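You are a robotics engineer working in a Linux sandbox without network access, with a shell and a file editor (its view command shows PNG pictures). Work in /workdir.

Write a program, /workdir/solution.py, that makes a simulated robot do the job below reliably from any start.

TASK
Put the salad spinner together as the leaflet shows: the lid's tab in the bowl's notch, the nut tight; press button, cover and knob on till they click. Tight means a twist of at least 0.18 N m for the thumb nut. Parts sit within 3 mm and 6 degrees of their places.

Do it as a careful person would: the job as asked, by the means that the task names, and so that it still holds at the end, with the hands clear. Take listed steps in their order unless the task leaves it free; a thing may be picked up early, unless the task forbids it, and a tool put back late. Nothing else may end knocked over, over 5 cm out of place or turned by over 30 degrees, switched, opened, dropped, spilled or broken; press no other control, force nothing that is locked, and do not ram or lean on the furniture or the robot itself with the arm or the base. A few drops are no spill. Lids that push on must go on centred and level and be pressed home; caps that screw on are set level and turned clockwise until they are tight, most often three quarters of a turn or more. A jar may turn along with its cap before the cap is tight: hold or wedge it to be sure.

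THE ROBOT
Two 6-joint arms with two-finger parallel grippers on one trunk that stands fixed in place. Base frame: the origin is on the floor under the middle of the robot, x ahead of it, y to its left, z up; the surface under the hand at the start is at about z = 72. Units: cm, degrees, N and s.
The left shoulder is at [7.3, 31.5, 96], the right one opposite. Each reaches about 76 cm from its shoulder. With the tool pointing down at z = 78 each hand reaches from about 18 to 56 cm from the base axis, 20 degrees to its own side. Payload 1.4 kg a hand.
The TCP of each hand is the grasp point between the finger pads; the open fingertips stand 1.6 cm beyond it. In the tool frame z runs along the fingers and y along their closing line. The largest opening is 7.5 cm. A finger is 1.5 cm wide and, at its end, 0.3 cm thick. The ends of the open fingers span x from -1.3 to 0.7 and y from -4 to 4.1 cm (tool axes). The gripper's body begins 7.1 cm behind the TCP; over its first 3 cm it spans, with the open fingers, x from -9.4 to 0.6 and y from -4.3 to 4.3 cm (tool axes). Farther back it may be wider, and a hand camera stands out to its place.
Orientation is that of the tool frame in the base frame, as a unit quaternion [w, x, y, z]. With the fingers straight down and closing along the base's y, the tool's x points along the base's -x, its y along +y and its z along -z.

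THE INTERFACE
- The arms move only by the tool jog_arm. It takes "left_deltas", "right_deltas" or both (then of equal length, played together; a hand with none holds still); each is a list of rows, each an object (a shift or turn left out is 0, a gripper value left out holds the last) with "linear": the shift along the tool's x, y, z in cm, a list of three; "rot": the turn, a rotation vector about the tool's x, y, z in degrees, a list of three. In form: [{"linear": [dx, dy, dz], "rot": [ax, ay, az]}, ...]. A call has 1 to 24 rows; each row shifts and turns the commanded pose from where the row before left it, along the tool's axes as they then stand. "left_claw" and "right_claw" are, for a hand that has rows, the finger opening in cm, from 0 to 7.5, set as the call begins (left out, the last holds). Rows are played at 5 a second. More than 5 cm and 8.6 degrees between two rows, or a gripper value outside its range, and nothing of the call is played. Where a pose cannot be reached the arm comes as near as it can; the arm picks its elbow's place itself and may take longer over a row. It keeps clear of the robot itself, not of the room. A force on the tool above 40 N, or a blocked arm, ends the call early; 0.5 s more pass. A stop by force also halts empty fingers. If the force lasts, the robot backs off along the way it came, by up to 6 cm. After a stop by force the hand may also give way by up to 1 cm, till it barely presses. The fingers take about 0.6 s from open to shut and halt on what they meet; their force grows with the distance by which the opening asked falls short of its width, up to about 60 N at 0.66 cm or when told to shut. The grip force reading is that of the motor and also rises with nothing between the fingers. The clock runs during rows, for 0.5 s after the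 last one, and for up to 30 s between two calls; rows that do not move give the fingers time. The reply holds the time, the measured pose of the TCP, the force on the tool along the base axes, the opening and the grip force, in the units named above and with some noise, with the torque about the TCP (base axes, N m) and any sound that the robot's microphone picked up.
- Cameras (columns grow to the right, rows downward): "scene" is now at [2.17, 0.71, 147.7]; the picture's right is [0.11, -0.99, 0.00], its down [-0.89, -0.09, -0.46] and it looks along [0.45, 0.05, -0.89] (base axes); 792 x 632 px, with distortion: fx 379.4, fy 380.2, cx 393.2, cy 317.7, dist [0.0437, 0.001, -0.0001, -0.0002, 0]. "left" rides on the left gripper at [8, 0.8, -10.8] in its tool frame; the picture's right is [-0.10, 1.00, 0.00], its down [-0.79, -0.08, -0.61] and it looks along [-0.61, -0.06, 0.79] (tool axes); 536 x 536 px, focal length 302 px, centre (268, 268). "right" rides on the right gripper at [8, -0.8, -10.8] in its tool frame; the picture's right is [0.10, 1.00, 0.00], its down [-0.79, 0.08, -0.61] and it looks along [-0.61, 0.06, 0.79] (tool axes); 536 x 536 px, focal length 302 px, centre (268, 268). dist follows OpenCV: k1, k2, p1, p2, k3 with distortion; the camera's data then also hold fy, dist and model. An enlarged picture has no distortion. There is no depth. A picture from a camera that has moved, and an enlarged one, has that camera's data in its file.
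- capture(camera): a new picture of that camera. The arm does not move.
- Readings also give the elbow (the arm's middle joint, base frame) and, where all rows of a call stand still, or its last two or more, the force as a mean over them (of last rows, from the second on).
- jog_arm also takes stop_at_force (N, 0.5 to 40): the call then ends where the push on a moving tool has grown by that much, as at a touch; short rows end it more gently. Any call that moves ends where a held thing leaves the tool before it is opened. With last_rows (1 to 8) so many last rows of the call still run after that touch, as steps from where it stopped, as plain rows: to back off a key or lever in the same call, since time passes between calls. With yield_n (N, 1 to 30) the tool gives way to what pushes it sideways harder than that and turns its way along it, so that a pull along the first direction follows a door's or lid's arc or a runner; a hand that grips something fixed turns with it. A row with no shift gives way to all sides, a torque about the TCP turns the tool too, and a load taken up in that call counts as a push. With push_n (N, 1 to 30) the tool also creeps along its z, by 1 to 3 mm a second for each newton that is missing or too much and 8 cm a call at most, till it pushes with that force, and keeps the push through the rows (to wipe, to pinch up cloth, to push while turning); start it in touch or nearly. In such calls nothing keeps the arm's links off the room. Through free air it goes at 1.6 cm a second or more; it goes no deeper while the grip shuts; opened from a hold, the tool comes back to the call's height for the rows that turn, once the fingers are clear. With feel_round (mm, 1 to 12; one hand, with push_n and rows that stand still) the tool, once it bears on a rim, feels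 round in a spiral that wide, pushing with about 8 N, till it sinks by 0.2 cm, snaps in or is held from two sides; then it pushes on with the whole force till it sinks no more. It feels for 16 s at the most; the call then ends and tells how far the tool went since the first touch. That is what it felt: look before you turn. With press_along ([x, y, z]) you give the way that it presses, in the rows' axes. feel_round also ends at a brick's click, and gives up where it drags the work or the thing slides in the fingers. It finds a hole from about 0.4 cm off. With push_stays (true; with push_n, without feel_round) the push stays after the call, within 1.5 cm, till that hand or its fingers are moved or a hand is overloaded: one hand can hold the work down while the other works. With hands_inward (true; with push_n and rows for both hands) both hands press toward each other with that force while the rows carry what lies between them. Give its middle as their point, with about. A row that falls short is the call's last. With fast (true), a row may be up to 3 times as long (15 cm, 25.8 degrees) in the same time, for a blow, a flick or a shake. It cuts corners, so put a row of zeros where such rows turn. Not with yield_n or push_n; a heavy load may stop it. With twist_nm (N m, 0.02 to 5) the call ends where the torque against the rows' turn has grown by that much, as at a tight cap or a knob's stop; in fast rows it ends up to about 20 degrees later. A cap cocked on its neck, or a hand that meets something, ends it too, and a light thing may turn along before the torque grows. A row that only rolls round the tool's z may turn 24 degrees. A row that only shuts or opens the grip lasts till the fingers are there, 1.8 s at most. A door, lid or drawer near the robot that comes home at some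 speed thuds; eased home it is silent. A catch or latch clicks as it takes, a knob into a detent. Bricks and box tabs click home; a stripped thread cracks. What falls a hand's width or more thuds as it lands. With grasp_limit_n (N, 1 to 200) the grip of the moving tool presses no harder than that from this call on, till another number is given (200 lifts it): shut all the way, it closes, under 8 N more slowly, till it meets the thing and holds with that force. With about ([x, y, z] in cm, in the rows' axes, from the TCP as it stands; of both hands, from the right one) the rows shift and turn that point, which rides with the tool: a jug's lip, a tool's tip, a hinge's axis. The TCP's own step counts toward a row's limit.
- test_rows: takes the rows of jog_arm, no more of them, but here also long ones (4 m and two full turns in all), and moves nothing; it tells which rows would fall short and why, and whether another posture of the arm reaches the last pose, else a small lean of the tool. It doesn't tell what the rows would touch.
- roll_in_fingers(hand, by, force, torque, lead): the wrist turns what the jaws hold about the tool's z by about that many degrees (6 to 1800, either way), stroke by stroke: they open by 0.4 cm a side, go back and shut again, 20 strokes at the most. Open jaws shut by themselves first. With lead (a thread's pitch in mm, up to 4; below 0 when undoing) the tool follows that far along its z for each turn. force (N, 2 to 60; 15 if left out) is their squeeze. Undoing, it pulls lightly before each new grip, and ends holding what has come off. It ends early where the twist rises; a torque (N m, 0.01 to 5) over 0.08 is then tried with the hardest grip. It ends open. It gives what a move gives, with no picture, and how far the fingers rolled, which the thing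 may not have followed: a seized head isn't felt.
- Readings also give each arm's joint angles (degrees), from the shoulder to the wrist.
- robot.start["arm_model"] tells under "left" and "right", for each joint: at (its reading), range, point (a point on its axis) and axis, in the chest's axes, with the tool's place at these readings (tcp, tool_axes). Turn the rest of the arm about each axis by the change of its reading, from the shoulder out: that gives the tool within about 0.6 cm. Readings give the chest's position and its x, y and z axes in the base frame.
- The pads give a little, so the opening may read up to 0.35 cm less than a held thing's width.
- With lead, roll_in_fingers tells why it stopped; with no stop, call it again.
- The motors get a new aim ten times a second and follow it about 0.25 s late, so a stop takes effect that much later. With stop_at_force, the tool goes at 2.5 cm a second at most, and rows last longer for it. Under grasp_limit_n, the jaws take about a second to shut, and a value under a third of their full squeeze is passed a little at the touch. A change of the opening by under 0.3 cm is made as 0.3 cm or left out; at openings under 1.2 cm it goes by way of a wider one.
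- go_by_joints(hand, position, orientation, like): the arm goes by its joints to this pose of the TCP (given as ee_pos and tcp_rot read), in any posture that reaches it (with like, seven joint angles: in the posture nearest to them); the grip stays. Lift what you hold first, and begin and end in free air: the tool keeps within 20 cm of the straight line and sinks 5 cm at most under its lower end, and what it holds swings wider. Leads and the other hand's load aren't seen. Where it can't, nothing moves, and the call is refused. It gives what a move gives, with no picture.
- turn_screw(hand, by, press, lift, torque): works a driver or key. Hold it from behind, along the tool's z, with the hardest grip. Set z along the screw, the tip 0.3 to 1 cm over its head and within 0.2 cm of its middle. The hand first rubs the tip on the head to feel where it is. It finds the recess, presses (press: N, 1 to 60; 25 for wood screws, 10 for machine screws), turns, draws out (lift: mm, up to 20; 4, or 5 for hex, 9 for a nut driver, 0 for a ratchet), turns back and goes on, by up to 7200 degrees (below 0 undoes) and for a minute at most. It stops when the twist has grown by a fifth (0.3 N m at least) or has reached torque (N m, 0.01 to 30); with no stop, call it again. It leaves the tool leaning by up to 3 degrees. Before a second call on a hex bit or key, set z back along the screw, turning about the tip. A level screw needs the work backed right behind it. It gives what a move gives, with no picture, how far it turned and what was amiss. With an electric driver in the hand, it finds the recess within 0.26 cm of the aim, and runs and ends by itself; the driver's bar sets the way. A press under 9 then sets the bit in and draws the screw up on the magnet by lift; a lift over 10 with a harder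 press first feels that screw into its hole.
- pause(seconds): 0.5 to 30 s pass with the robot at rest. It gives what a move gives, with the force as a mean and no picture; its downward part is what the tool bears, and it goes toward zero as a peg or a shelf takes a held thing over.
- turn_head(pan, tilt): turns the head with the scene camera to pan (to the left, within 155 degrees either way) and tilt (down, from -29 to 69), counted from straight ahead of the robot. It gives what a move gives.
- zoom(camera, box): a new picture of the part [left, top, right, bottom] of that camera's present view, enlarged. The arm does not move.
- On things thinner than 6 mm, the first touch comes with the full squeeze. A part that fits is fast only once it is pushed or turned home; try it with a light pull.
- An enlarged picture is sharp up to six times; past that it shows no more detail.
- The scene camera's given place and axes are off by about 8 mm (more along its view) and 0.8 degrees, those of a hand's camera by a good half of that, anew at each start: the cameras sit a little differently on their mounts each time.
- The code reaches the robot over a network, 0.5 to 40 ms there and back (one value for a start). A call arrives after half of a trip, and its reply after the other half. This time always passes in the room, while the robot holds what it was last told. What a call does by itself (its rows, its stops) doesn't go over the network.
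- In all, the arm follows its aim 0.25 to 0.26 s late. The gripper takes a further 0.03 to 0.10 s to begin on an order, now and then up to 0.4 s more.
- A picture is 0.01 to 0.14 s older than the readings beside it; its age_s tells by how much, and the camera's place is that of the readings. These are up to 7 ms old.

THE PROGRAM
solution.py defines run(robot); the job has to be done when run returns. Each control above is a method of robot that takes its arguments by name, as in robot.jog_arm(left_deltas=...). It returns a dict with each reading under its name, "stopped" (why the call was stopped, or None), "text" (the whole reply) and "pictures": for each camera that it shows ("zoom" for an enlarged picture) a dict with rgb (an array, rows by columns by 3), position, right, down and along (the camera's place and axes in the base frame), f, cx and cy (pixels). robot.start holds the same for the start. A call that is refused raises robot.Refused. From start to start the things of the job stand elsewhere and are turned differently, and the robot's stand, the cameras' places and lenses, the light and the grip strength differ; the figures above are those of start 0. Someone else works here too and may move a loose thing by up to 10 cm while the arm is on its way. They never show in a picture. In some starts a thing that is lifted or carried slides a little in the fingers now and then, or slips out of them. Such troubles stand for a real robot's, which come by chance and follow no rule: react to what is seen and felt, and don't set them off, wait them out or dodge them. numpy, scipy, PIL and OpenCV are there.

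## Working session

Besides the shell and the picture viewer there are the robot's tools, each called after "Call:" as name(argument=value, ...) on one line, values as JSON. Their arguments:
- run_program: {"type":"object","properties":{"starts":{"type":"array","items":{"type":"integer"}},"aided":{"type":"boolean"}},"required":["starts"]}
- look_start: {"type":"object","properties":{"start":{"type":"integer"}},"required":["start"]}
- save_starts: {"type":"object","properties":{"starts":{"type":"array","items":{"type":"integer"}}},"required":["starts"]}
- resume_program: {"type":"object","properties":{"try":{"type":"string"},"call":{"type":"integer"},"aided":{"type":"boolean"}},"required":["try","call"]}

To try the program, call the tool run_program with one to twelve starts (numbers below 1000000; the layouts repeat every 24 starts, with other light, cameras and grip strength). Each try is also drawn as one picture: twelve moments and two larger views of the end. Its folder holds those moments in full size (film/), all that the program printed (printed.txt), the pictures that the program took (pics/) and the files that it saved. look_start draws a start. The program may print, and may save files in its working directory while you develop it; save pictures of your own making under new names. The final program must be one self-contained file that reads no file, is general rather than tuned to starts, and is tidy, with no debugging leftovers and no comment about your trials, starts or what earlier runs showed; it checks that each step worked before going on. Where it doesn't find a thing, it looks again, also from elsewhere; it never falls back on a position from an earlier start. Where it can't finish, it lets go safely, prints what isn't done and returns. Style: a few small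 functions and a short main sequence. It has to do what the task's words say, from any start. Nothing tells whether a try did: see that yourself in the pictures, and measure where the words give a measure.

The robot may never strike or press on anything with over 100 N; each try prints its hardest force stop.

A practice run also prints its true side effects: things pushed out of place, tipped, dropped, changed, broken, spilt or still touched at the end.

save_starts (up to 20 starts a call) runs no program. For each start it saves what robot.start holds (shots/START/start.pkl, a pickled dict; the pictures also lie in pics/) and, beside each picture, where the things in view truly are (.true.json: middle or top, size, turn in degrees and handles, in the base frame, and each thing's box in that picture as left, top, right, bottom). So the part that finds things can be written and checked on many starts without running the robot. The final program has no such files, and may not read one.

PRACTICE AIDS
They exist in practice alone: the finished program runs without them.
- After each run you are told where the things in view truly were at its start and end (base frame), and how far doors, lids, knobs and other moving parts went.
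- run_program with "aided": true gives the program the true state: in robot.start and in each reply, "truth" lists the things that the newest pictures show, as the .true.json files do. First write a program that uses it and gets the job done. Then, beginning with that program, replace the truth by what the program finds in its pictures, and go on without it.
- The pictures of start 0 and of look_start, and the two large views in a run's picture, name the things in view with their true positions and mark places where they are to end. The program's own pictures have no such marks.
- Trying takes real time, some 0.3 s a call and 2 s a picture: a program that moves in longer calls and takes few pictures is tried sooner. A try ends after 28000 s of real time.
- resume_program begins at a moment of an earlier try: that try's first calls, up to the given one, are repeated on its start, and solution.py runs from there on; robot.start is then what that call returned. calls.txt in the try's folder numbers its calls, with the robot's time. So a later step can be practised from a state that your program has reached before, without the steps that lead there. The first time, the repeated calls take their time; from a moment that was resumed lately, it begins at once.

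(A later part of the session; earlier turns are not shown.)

```bash
cd /workdir && cat src/job.py
```

```text
# ---------------------------------------------------------------- the job

STAND = Shape(prism(oblong(46, 96), 80, 90, at=(-7.5, 0)))
FOUND = 0.62


class Failure(Exception):
    pass


def twin(part, T, like):
    """Of the poses that look the same as T, the one nearest to another."""
    spin = -yaw_of(inv(like) @ T)
    return T @ turn(z=part.period * round(spin / part.period) if part.period else spin)


def apart(part, A, B):
    """How far two poses of the part differ, in cm and degrees."""
    way = twist(A, twin(part, B, A), part.shape.middle)
    return np.linalg.norm(way[:3]), np.linalg.norm(way[3:])


def grounded(view, part, T):
    """A small part's distance is told better by the table under it than by its size."""
    ray = unit(apply(T, part.shape.middle) - view.eye)
    return T if part.big else pose(ray * (TABLE + 0.4 - apply(T, part.shape.points)[:, 2].min()) / ray[2]) @ T


class Job:
    def __init__(self, robot):
        self.robot, self.head = robot, None
        self.arms = [Arm(robot, side) for side in SIDE]
        self.parts = make_parts()
        self.bowl, self.lid = self.parts['bowl'], self.parts['lid']
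        dbg_begin(self)

    def others(self, part):
        return [other for other in self.parts.values() if other is not part and other.pose is not None]

    def blockers(self, part, arm=None):
        """What may hide some of the part."""
        near = [(other.shape, other.pose) for other in self.others(part) if other is not self.bowl and
                np.linalg.norm(other.pose[:2, 3] - part.pose[:2, 3]) < other.shape.radius + part.shape.radius + 6]
        return near + ([arm.blocker()] if arm else [])

    # ------------------------------------------------------------ getting to know the scene

    def find(self, part, floors=(TABLE + 0.4,), doubt=(0.5, 15)):
        """Look for the part on the whole table."""
        for spot in blobs(self.head.look(), part, self.others(part))[:10]:
            view = self.head.look([spot], part.shape.radius + 4)
            score, T = locate(view, part, spot, floors, doubt)
            dbg('  find', part.name, spot, score, dbg_pose(T))
            dbg_view('find %s: %.2f' % (part.name, score), view, [(part.shape, T)])
            if score > FOUND:
                part.pose = grounded(view, part, T)
                return
        raise Failure('the %s is nowhere to be seen' % part.name)

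    def survey(self):
        for arm in self.arms:
            self.park(arm)
        self.head = Head(self.robot)
        big = [self.parts[name] for name in ('basket', 'drive plate', 'lid')]
        for part in big:
            self.find(part, (71.5, 73, 74.5), (2, 10))
        eye, up = self.head.pose[:3, 3], unit(np.median([part.pose[:3, 2] for part in big], axis=0))
        level = pose(eye, rot(np.degrees(np.cross(up, UP)))) @ pose(-eye)
        level = rise(BOARD - np.median([(level @ part.pose)[2, 3] for part in big] - np.array([0, 1.02, 1.12]))) @ level
        for thing in big + [self.head]:
            thing.pose = level @ thing.pose
        self.find(self.bowl, (TABLE,), (0.15, 0.3))
        for part in sorted(self.parts.values(), key=lambda part: -part.shape.radius):
            if not part.big:
                self.find(part)

    def calibrate(self, arm):
        """Find the hand camera's place from the fingers that it shows, and the arm's offsets from the bowl."""
        way = self.bowl.pose[:2, 3] - [6, 30 * SIDE[arm.side]]
        heading, best, sightings = np.degrees(np.arctan2(way[1], way[0])), 0, []
        tips = fingertips(7.5)
        for back, height, lean, swing in ((10, 22, 10, 0), (4, 20, 25, 15), (2, 18, 35, -15)):
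            self.travel(arm, hand_pose(self.bowl.pose[:3, 3] + np.r_[-back * unit(way), height], heading + swing, lean), claw=7.5)
            view = arm.look(apply(arm.pose, tips.points), 1.5)
            score, T = search(view, tips, [arm.pose], 1.5, doubt=(0.5, 0.3))[0]
            dbg('  lens', score, twist(np.eye(4), inv(arm.pose) @ T))
            dbg_view('lens: %.2f' % score, view, [(tips, T)])
            if score > best:
                best, arm.lens = score, inv(T) @ arm.pose @ arm.lens
            view = arm.look(apply(self.bowl.pose, self.bowl.shape.points), 5)
            score, T = search(view, self.bowl.shape, [self.bowl.pose], 5, blockers=[arm.blocker()], doubt=(3, 8))[0]
            score, T = polish(view, self.bowl.shape, T, [arm.blocker()], (2, 5))
            dbg('  bowl', score, dbg_pose(T))
            dbg_view('bowl: %.2f' % score, view, [(self.bowl.shape, T)], [arm.blocker()])
            if score > 0.5:
                arm.learn(T, self.bowl.pose)
        self.park(arm)

    # ------------------------------------------------------------ moving about

    def travel(self, arm, target, **options):
        """Up, in front of the leaflet, across and down."""
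        points = hand_points(7.5)[:, :3]
        if arm.held is not None:
            points = np.r_[points, apply(arm.held, arm.load.shape.points)]
        tops = [apply(part.pose, part.shape.points)[:, 2].max() for part in self.others(arm.load)]
        ends = [rise(max(0, max(tops, default=90) + 3 - apply(T, points)[:, 2].min())) @ T for T in (arm.pose, target)]
        drawn = [pose([min(0, 67 - apply(T, points)[:, 0].max()), 0, 0]) @ T for T in ends]
        near = np.linalg.norm((target - arm.pose)[:2, 3]) < 3
        stopped = arm.go(*([] if near else [ends[0], *drawn, ends[1]]), target, **options)
        if stopped:
            raise Failure('the %s arm was stopped on its way' % arm.side)

    def park(self, arm):
        self.travel(arm, arm.place(np.array([50 * SIDE[arm.side], 0, 0, -10, 0, 0])))

    def seats(self, part):
        """The poses in which the part may go on: gears in mesh, the crank pointing outward."""
        def spin(name):
            return yaw_of(inv(self.bowl.pose) @ self.parts[name].pose)

        spins = np.arange(0.0, 360, 30 if part.name == 'drive plate' else part.period or 15)
        if part.name == 'large gear':
            spins -= wrap(spin('small gear'), 30) / 2
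        if part.name == 'crank':
            spins -= 90 * round(spin('large gear') / 90)
        return [self.parts[part.mate].pose @ pose(part.seat) @ turn(z=a) for a in spins]

    def seat(self, part, like):
        return min(self.seats(part), key=lambda T: abs(yaw_of(inv(like) @ T)))

    def plan(self, part):
        obstacles = [(other.shape, other.pose, 0.5 if other.name in ('bowl', 'basket') else None) for other in self.others(part)]
        obstacles.append((STAND, np.eye(4), None))
        move = best_move(self.arms, part, part.pose, self.seats(part), obstacles)
        if not move:
            raise Failure('the %s is out of reach' % part.name)
        dbg('  plan', part.name, move.arm.side, 'cost', move.cost, 'q', move.arm.joints(part.pose @ move.grip), move.arm.joints(move.goal @ move.grip), 'grip', move.grip[:3, 3])
        return move

    # ------------------------------------------------------------ taking

    def sight(self, arm, part, slack):
        """Refine the pose of a part on the table with the hand camera. Gives whether it is there."""
        view = arm.look(apply(part.pose, part.shape.points), slack + 0.5)
        blockers = self.blockers(part, arm)
        score, T = match(view, part, [part.pose], slack, (slack / 2, 8), blockers)
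        dbg('  sight', part.name, score, dbg_pose(T), twist(part.pose, twin(part, T, part.pose)))
        dbg_view('sight %s: %.2f' % (part.name, score), view, [(part.shape, T)], blockers)
        if score > 0.5:
            part.pose = twin(part, T, part.pose)
        return score > 0.5

    def take(self, part, move):
        arm = move.arm
        self.travel(arm, rise(6) @ part.pose @ move.grip, claw=7.5)
        if not self.sight(arm, part, 2.5):
            return False
        arm.go(rise(2.5) @ part.pose @ move.grip, claw=min(move.width + 1.8, 7.5))
        if not self.sight(arm, part, 0.8):
            return False
        target = part.pose @ move.grip
        arm.settle(rise(2.0) @ target, [0.2, 0.15, 0.5, 2, 2, 2], tries=3)
        arm.slide(rise(0.3) @ target, piece=2)
        self.sight(arm, part, 0.4)
        ok = arm.settle(part.pose @ move.grip, [0.15, 0.12, 0.1, 2.5, 2.5, 2.5], tries=4)
        dbg('  at grip', ok, arm.error(part.pose @ move.grip))
        arm.grip(0, 7, grasp_limit_n=40)
        dbg('  gripped', arm.opening, 'want', move.width, arm.error(part.pose @ move.grip))
        arm.held, arm.load = inv(arm.pose) @ part.pose, part
        arm.go(rise(4) @ arm.pose)
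        return part.big or self.check_load(arm, 0.8)

    def check_load(self, arm, slack):
        """Measure how the part sits in the fingers. Gives whether it is there."""
        part = arm.load
        guess = arm.pose @ arm.held
        view = arm.look(apply(guess, part.shape.points), slack + 0.3)
        score, T = match(view, part, [guess], slack, (slack / 2, 8), [arm.blocker()], False)
        part.pose = twin(part, T, guess)
        dbg('  load', part.name, score, 'moved', twist(inv(arm.pose) @ guess, inv(arm.pose) @ part.pose), 'opening', arm.opening)
        dbg_view('load %s: %.2f' % (part.name, score), view, [(part.shape, T)], [arm.blocker()])
        arm.held = inv(arm.pose) @ part.pose
        return score > 0.5

    # ------------------------------------------------------------ placing

    def watch_big(self, arm, wide):
        """Measure a big part in the hand with the scene camera."""
        part, guess = arm.load, arm.pose @ arm.held
        view, blockers = self.head.look(apply(guess, part.shape.points), 1.5), [arm.blocker(0.5)]
        if wide:
            score, T = match(view, part, [guess], 2.5, (1.0, 6), blockers, False)
        else:
            score, T = fit(view, part.shape, guess, blockers, (20, 12, 6, 3, 1.8), (0.5, 2))
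        T = twin(part, T, guess)
        dbg('  watch', part.name, score, dbg_pose(T), twist(guess, T))
        dbg_view('watch %s: %.2f' % (part.name, score), view, [(part.shape, T)], blockers)
        arm.pin(pose(guess[:3, 3]), pose(T[:3, 3]))
        arm.held = inv(arm.pose) @ T

    def watch_small(self, arm, wide):
        """Measure the hand against the lid, the part in the hand, and the mate, all in one picture."""
        part, mate = arm.load, self.parts[arm.load.mate]
        part.pose = arm.pose @ arm.held
        view = arm.look(apply(part.pose, part.shape.points), 20 if wide else 3.5)
        score, T = fit(view, self.lid.shape, self.lid.pose, self.blockers(self.lid, arm), (12, 6, 3, 1.5), (0.5, 2) if wide else (0.2, 0.25))
        dbg('  lid', score, twist(self.lid.pose, T))
        view = view.moved(self.lid.pose @ inv(T))
        arm.pin(T, self.lid.pose)
        guess = part.pose = arm.pose @ arm.held
        score, T = fit(view, part.shape, guess, self.blockers(part, arm), (6, 3, 1.5), (0.05, 2))
        dbg('  held', score, twist(guess, twin(part, T, guess)))
        part.pose = twin(part, T, guess)
        arm.held = inv(arm.pose) @ part.pose
        if mate is not self.lid and not wide:
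            score, T = fit(view, mate.shape, mate.pose, self.blockers(mate, arm), (6, 3, 1.5), (0.05, 0.05, 0.005, 0.02, 0.02, 5))
            dbg('  mate', score, twist(mate.pose, T))
            mate.pose = T
        dbg_view('held %s: %.2f' % (part.name, score), view, [(part.shape, part.pose)] + self.blockers(part), [arm.blocker()])

    def watch(self, move, wide=False):
        """Where the held part is from its seat, in the arm's axes."""
        arm = move.arm
        (self.watch_big if arm.load.big else self.watch_small)(arm, wide)
        arm.load.pose = arm.pose @ arm.held
        move.goal = self.seat(arm.load, move.goal)
        return -arm.error(move.goal @ inv(arm.held), arm.held[:3, 3])

    def over(self, move, offset):
        """The tool pose that holds the part at this offset from its seat."""
        return pose(move.arm.radial() @ offset) @ move.goal @ inv(move.arm.held)

    def enter(self, move, height, tolerance):
        """Centre the part just over the height where it meets its mate, and sink it past.

        A touch makes the soft wrist slide outward, so it starts a little inward."""
        arm, point = move.arm, move.arm.held[:3, 3]
        limits = np.array([max(tolerance, 0.1), tolerance, max(tolerance, 0.17), 2.5, 2.5, 1.5 if arm.load.period else 8])
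        for aside in (0, 0, 1, -1, 2, -2, 0, 1, -1):
            want = np.array([-0.13, 0.04 * aside, height + 0.3])
            arm.slide(self.over(move, want + [0, 0, 0.2]), point)
            for _ in range(7):
                offset = self.watch(move)
                dbg('  align', offset - np.r_[want, 0, 0, 0])
                if np.all(np.abs(offset - np.r_[want, 0, 0, 0]) < limits * [1.2, 1.2, 1.2, 1.5, 1.5, 1.3]):
                    break
                arm.nudge(self.over(move, want), limits, point)
            arm.sink(offset[2] - max(height - 0.55, arm.load.drop - 0.1), point, 0.05 - offset[0])
            after = self.watch(move)
            dbg('  PECK', arm.load.name, height, 'from', offset, 'to', after)
            if after[2] < max(height - 0.2, arm.load.drop + 0.15) and np.linalg.norm(after[:2]) < tolerance + 0.3:
                return True
        return False

    def put(self, part, move):
        arm = move.arm
        self.travel(arm, self.over(move, [0, 0, part.gates[0][0] + 1.5]))
        self.watch(move, wide=True)
        for height, tolerance in part.gates:
            if not self.enter(move, height, tolerance):
                raise Failure('the %s would not go on' % part.name)
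        point = arm.held[:3, 3]
        for _ in range(4):
            offset = -arm.error(self.over(move, [0, 0, 0]), point)
            if offset[2] < part.drop + 0.1:
                break
            arm.sink(min(offset[2] - part.drop + 0.1, 1.0), point)
        dbg('  down', self.watch(move))
        dbg_checkpoint(self, 'down ' + part.name, move)
        if part.name in ('button', 'cover', 'knob'):
            self.press(move)
        arm.grip(arm.opening + (0.4 if part.name == 'basket' else 1.0))
        arm.held = arm.load = None
        part.pose, part.placed = move.goal, True
        arm.slide(rise(2.5) @ arm.pose, free=False)
        self.park(arm)

    def press(self, move):
        arm, rest = move.arm, move.arm.q
        for force in (3, 6, 10, 14, 18, 22, 26, 14, 6, 0):
            arm.push(rest, force, arm.held[:3, 3])
            dbg('  press', force, DBG['moves'][-1]['ft_force'], DBG['moves'][-1]['moment'], 'dq', arm.q - rest, self.watch(move))

    def inspect(self, part):
        view = self.head.look(apply(part.pose, part.shape.points), 1.5)
        score, T = match(view, part, [part.pose], 1.0, (0.5, 5), self.blockers(part), part.big)
        dbg('  inspect', part.name, score, dbg_pose(T), 'in mate', (inv(self.parts[part.mate].pose) @ T)[:3, 3], twist(part.pose, twin(part, T, part.pose)))
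        dbg_view('inspect %s: %.2f' % (part.name, score), view, [(part.shape, T)], self.blockers(part))
        dbg_truth(part.name)
        if part.big:
            shift = pose([*(T - part.pose)[:2, 3], 0])
            for other in [self.bowl] + [other for other in self.parts.values() if other.placed]:
                other.pose = shift @ other.pose
        if part.period:
            part.pose = part.pose @ turn(z=wrap(yaw_of(inv(part.pose) @ T), part.period))

    def refind(self, part):
        """Look for the part where it was last seen, and else everywhere."""
        view = self.head.look([apply(part.pose, part.shape.middle)], part.shape.radius + 4)
        score, T = match(view, part, [part.pose], 2.0, (0.5, 8))
        dbg('  refind', part.name, score, dbg_pose(T))
        if score > 0.7:
            part.pose = grounded(view, part, T)
        else:
            self.find(part)

    def mount(self, part):
        for _ in range(5):
            self.refind(part)
            move = self.plan(part)
            if self.take(part, move):
                dbg_checkpoint(self, 'held ' + part.name, move)
                self.put(part, move)
                return self.inspect(part)
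            move.arm.grip(7.5)
            move.arm.held = move.arm.load = None
            self.park(move.arm)
        raise Failure('the %s could not be taken' % part.name)

    def assemble(self):
        for part in list(self.parts.values())[1:]:
            if not part.placed:
                self.mount(part)
                dbg_checkpoint(self, part.name)


def run(robot):
    job = Job(robot)
    job.survey()
    for arm in job.arms:
        job.calibrate(arm)
    dbg_checkpoint(job, 'survey')
    job.assemble()
```

```bash
cd /workdir && cat src/arm.py src/kin.py
```

```text
# ---------------------------------------------------------------- cameras and arms

class Camera:
    def __init__(self, robot, name, picture):
        self.robot, self.name = robot, name
        self.f, self.centre = picture['f'], np.array([picture['cx'], picture['cy']])
        self.size = np.array(picture['rgb'].shape[1::-1])

    def look(self, place, points, margin):
        """The view from this pose, enlarged on the points with a margin in cm."""
        points = np.reshape(apply(inv(place), points), (-1, 3))
        depth = np.maximum(points[:, 2:], 3)
        uv, pad = points[:, :2] / depth * self.f + self.centre, margin * self.f / depth
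        low, high = np.clip((uv - pad).min(0), 0, self.size), np.clip((uv + pad).max(0), 0, self.size)
        half = self.size * np.clip(((high - low) / self.size).max(), 1 / 6, 0.99) / 2
        middle = np.clip((low + high) / 2, half, self.size - half)
        box = [int(round(v)) for v in np.r_[middle - half, middle + half]]
        return View(self.robot.zoom(camera=self.name, box=box)['pictures']['zoom'], place)


class Head:
    """The scene camera, turned to the table once and for all. Its frame, made level, is the world's."""

    def __init__(self, robot):
        robot.turn_head(pan=0, tilt=57)
        picture = robot.capture(camera='scene')['pictures']['scene']
        self.camera, self.pose = Camera(robot, 'scene', picture), camera_pose(picture)

    def look(self, points=((28, 64, TABLE), (28, -64, TABLE), (80, 0, TABLE)), margin=0.0):
        return self.camera.look(self.pose, points, margin)


class Arm:
    """One arm. It learns how its joints' readings are off, and by how much friction leaves them behind their aims."""
    JERK = np.array([0.25, 0.12, 0.3, 0.12, 0.08, 0.15])
    STIFFNESS = np.array([80.0, 80.0, 80.0, 10.0, 10.0, 10.0])
    SUBSETS = [np.array([(k >> j) & 1 for j in range(6)], bool) for k in range(1, 64)]

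    def __init__(self, robot, side):
        self.robot, self.side = robot, side
        self.camera = Camera(robot, side, robot.start['pictures'][side])
        self.rising = np.array([0.5, 0.9, 1.1, 0.7, 0.7, 0.7])
        self.falling = np.array([-0.5, -1.5, -0.3, -1.4, -0.7, -0.7])
        self.offsets, self.shim = np.zeros(9), np.eye(4)
        self.doubt = np.diag(np.square([1.5, 1.0, 1.5, 3.0, 2.5, 2.0, 1.5, 1.5, 0.6]))
        self.read(robot.start)
        self.aim = self.pose
        self.lens = inv(self.pose) @ camera_pose(robot.start['pictures'][side])
        self.load = self.held = None

    def place(self, q):
        return self.shim @ pose(self.offsets[6:]) @ forward(self.side, q + self.offsets[:6])

    def joints(self, T):
        return inverse(self.side, pose(-self.offsets[6:]) @ inv(self.shim) @ T) - self.offsets[:6]

    def jacobian(self, point=(0, 0, 0)):
        return np.array([twist(self.pose, self.place(self.q + 0.1 * e), point) * 10 for e in np.eye(6)]).T

    def read(self, reply):
        """The joint angles are rounded; the reading of the tool's position refines them."""
        a, s = reply[self.side + '_joint angles'], SIDE[self.side]
        q = np.array([-s * a[0], a[1], a[3] - 90, a[4] - 90, s * (a[5] - 90), s * a[6]])
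        p = forward(self.side, q)[:3, 3]
        J = np.array([forward(self.side, q + 0.1 * e)[:3, 3] - p for e in np.eye(6)]).T * 10
        self.q = q + J.T @ np.linalg.solve(J @ J.T + 0.1 * np.eye(3), reply[self.side + '_ee_pos'] - p)
        self.pose = self.place(self.q)
        self.opening = reply[self.side + '_grip_width']
        return reply

    def radial(self):
        """Turns the axes (outward, sideways, up) of the arm into those of the base."""
        return rot([0, 0, self.q[0]])

    def learn(self, seen, known):
        """Correct the offsets from a thing of known pose as the hand camera shows it; its turn about the upright is left out."""
        relative = inv(self.pose) @ seen
        self.shim = np.eye(4)
        self.pose = self.place(self.q)
        seen = self.pose @ relative
        J = np.c_[self.jacobian(relative[:3, 3]), np.eye(6)[:, :3]][:5]
        error = np.r_[known[:3, 3] - seen[:3, 3], np.degrees(np.cross(seen[:3, 2], known[:3, 2]))[:2]]
        self.doubt += np.diag(np.square([0.15] * 6 + [0.05] * 3))
        gain = self.doubt @ J.T @ np.linalg.inv(J @ self.doubt @ J.T + np.diag(np.square([0.1, 0.1, 0.1, 0.2, 0.2])))
        self.offsets += gain @ error
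        self.doubt -= gain @ J @ self.doubt
        self.pose = self.place(self.q)
        self.pin(self.pose @ relative, known @ turn(z=yaw_of(inv(known) @ self.pose @ relative)))
        dbg('   learn', self.side, 'error', error, 'offsets', self.offsets)

    def pin(self, seen, known):
        """Shift the arm's idea of its pose so that, hereabouts, what it sees agrees with what is known."""
        self.shim = known @ inv(seen) @ self.shim
        self.pose = self.place(self.q)

    def play(self, aims, claw=None, **options):
        """Send joint aims as rows; gives why the arm was stopped, if it was."""
        rows = []
        for q in aims:
            T = forward(self.side, q)
            step = inv(self.aim) @ T
            shift, spin = step[:3, 3], rotvec(step)
            n = int(max(np.linalg.norm(shift) / 4.5, np.linalg.norm(spin) / 8)) + 1
            rows += [{'linear': (rot(-spin * k / n) @ shift / n).tolist(), 'rot': (spin / n).tolist()} for k in range(n)]
            self.aim = T
        if claw is not None:
            options[self.side + '_claw'] = float(np.clip(claw, 0, 7.5))
        for k in range(0, len(rows), 24):
            reply = self.read(self.robot.jog_arm(**{self.side + '_deltas': rows[k:k + 24]}, **options))
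            dbg_reply(self, reply)
            if reply['stopped']:
                self.aim = forward(self.side, self.q)
                return reply['stopped']
        return None

    def lead(self, motion):
        """The lag to expect in joints that move by this much; a joint at rest is aimed at mid-play."""
        return (self.rising + self.falling) / 2 + np.clip(motion / 0.03, -1, 1) * (self.rising - self.falling) / 2

    def note_lag(self, aim, motion, went):
        """Learn from where the joints came to rest: one that did not stir needs more, one that crept was not at mid-play."""
        lag, stuck = aim - self.q, went * np.sign(motion) < 0.04
        for way, known in ((1, self.rising), (-1, self.falling)):
            change = np.where(stuck, way * np.clip(way * (lag - known) + 0.06, 0.06, 0.4), np.clip(0.6 * (lag - known), -0.7, 0.7))
            known += change * (way * motion > 0.02) + 0.4 * (lag - known) * ((motion == 0) & (way * went > 0.17))
        middle, half = (self.rising + self.falling) / 2, np.maximum((self.rising - self.falling) / 2, 0.35)
        self.rising, self.falling = np.minimum(middle + half, 2.8), np.maximum(middle - half, -4.2)

    def step(self, motion, free=True, **options):
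        """Move the joints by a little. Their lag is learnt only in free air."""
        before, lead = self.q, self.lead(motion)
        n = 1 + int(np.abs(motion).max() > 0.6) + int(np.abs(motion).max() / 2)
        aims = [before + motion * np.sin(np.pi / 2 * k / n) + lead for k in range(1, n + 1)]
        stopped = self.play(aims + aims[-1:], **options)
        if free and not stopped:
            self.note_lag(aims[-1], motion, self.q - before)
        dbg('      step', motion, 'went', self.q - before, 'lag', aims[-1] - self.q, level=2)

    def error(self, target, point=(0, 0, 0)):
        """The way to the target for a tool point, in the arm's axes."""
        return (twist(self.pose, target, point).reshape(2, 3) @ self.radial()).ravel()

    def nudge(self, target, tolerance, point=(0, 0, 0), **options):
        """One step toward the target by the steadiest joints that will do."""
        error = self.error(target, point) / tolerance
        J = np.kron(np.eye(2), self.radial().T) @ self.jacobian(point) / np.reshape(tolerance, (6, 1))
        options_ = []
        for use in self.SUBSETS:
            motion = np.zeros(6)
            motion[use] = np.linalg.solve(J[:, use].T @ J[:, use] + 0.02 * np.eye(use.sum()), J[:, use].T @ error)
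            options_.append((np.sum((J @ motion - error) ** 2) + np.sum((J * self.JERK * use) ** 2), motion))
        self.step(np.clip(self.q + min(options_, key=first)[1], LOW, HIGH) - self.q, **options)

    def settle(self, target, tolerance, point=(0, 0, 0), tries=6, **options):
        """Bring a tool point within the tolerance (arm's axes) of the target."""
        for _ in range(tries):
            if np.all(np.abs(self.error(target, point)) < tolerance):
                return True
            self.nudge(target, tolerance, point, **options)
        return False

    def slide(self, target, point=(0, 0, 0), piece=1.5, **options):
        """To the target along a straight line, piece by piece."""
        start, way = self.pose, twist(self.pose, target, point)
        n = int(np.linalg.norm(way[:3]) / piece) + 1
        for k in range(1, n + 1):
            self.nudge(nudged(start, way * k / n, apply(start, point)), (0.1, 0.1, 0.2, 1.5, 1.5, 1.5), point, **options)

    def sink(self, depth, point, outward=0.0, free=False):
        """Down by the shoulder and the wrist's pitch alone, which keeps the sideways place."""
        J = (self.radial().T @ self.jacobian(point)[:3])[np.ix_([0, 2], [1, 3])]
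        motion = np.zeros(6)
        motion[[1, 3]] = np.linalg.solve(J, [outward, -depth])
        before, lead = self.q, self.lead(motion)
        self.play([before + motion * share + lead for share in (0, 0.2, 0.4, 0.6, 0.8, 1, 1)])
        dbg('      sink', motion, 'went', self.q - before, level=2)

    def push(self, rest, force, point):
        """Aim the joints from their rest angles so far that a tool point bears down with the force."""
        J = self.jacobian(point)[:3] * np.degrees(0.01)
        start, aim = inverse(self.side, self.aim), rest + self.lead(-J[2] * force) * [0, 1, 1, 1, 0, 0] + np.degrees(-J[2] * force / self.STIFFNESS)
        return self.play([start + (aim - start) * share for share in (0.25, 0.5, 0.75, 1, 1, 1)])

    def go(self, *targets, pace=3.0, **options):
        """Through the poses in turn, by joint steps of about the pace in cm."""
        q, aims, motion = self.q, [], np.zeros(6)
        for T in targets:
            goal = np.clip(self.joints(T), LOW, HIGH)
            way = twist(self.place(q), self.place(goal))
            length = max(np.linalg.norm(way[:3]), np.linalg.norm(way[3:]) / 2.2)
            if length > 0.05:
                n, motion = int(length / pace) + 2, goal - q
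                shares = (1 - np.cos(np.arange(1, n + 1) * np.pi / n)) / 4 + np.arange(1, n + 1) / n / 2
                aims += [q + motion * share + self.lead(motion) for share in shares]
                q = goal
        aims = aims or [q + self.lead(motion)]
        stopped = self.play(aims + aims[-1:], **options)
        if not stopped:
            motion = motion * (np.abs(motion) > 1.5)
            self.note_lag(aims[-1], motion, motion)
        return stopped

    def grip(self, opening, rows=5, **options):
        return self.play([self.q + self.lead(np.zeros(6))] * rows, claw=opening, **options)

    def look(self, points, margin):
        return self.camera.look(self.pose @ self.lens, points, margin)

    def blocker(self, margin=0.08):
        return hand_shape(self.opening, margin), self.pose
import functools

import cv2
import numpy as np
from scipy.spatial.transform import Rotation

UP = np.array([0.0, 0.0, 1.0])
SIDE = {'left': 1.0, 'right': -1.0}
LOW = np.array([-140.0, -85.0, -72.0, -175.0, -85.0, -115.0])
HIGH = np.array([140.0, 115.0, 82.0, -5.0, 85.0, 115.0])
FLIP = np.diag([-1.0, 1.0, -1.0])


def unit(v):
    v = np.asarray(v, float)
    return v / np.maximum(np.linalg.norm(v, axis=-1, keepdims=True), 1e-12)


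def rot(degrees):
    """Rotation matrix of a rotation vector in degrees."""
    return cv2.Rodrigues(np.radians(np.asarray(degrees, float)))[0]


def rotvec(R):
    return np.degrees(Rotation.from_matrix(R[:3, :3]).as_rotvec())


def pose(p=(0, 0, 0), R=None):
    T = np.eye(4)
    T[:3, 3] = p
    if R is not None:
        T[:3, :3] = R
    return T


def turn(x=0.0, y=0.0, z=0.0):
    return pose(R=rot([x, y, z]))


def inv(T):
    return pose(-T[:3, :3].T @ T[:3, 3], T[:3, :3].T)


def apply(T, points):
    return np.asarray(points, float) @ T[:3, :3].T + T[:3, 3]


def wrap(angle, period=360.0):
    return (angle + period / 2) % period - period / 2


def forward(side, q):
    """Tool pose for the joint angles (yaw, shoulder, elbow, pitch, swing, roll)."""
    T = pose([6, 30 * SIDE[side], 96]) @ turn(z=q[0]) @ pose([2, 0, 0]) @ turn(y=q[1])
    T = T @ pose([0, 0, 26.4]) @ turn(y=q[2]) @ pose([24.5, 0, 6]) @ turn(y=q[3])
    return T @ pose([0, 0, -7.4]) @ turn(x=q[4]) @ turn(z=q[5]) @ pose([-4.4, 0, -16.63], FLIP)


def inverse(side, T):
    """Joint angles for a tool pose, or for many; beyond reach the elbow comes out past its limit."""
    R = T[..., :3, :3] @ FLIP
    x, y, z = np.moveaxis(T[..., :3, 3] + R @ [4.4, 0, 16.63] - [6, 30 * SIDE[side], 96], -1, 0)
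    yaw = np.arctan2(y, x)
    c, s = np.cos(yaw)[..., None], np.sin(yaw)[..., None]
    ahead, across = c * R[..., 0, :] + s * R[..., 1, :], c * R[..., 1, :] - s * R[..., 0, :]
    pitch = np.arctan2(ahead[..., 2], R[..., 2, 2])
    swing, roll = np.arcsin(np.clip(-across[..., 2], -1, 1)), np.arctan2(across[..., 0], across[..., 1])
    r, h = np.hypot(x, y) - 2 + 7.4 * np.sin(pitch), z + 7.4 * np.cos(pitch)
    fore = np.hypot(24.5, 6)
    bend = np.arccos(np.clip((r * r + h * h - 26.4 ** 2 - fore ** 2) / (2 * 26.4 * fore), -1, 1))
    shoulder = np.arctan2(r, h) - np.arctan2(fore * np.sin(bend), 26.4 + fore * np.cos(bend))
    elbow = bend - np.arctan2(24.5, 6)
    return np.degrees(np.stack([yaw, shoulder, elbow, pitch - shoulder - elbow, swing, roll], -1))


def hand_pose(p, heading, lean):
    """Tool pose whose fingers lean from straight down toward the heading."""
    return pose(p, rot([0, 0, heading]) @ rot([0, -lean, 0]) @ FLIP)


def rise(height):
    return pose([0, 0, height])


def twist(A, B, point=(0, 0, 0)):
    """Shift of a point, and turn, in base axes, that take pose A to pose B."""
    return np.r_[apply(B, point) - apply(A, point), rotvec(B[:3, :3] @ A[:3, :3].T)]


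def tilt(T):
    return np.degrees(np.arccos(np.clip(T[2, 2], -1, 1)))


def yaw_of(T):
    return np.degrees(np.arctan2(T[1, 0] - T[0, 1], T[0, 0] + T[1, 1]))


def first(item):
    return item[0]
```

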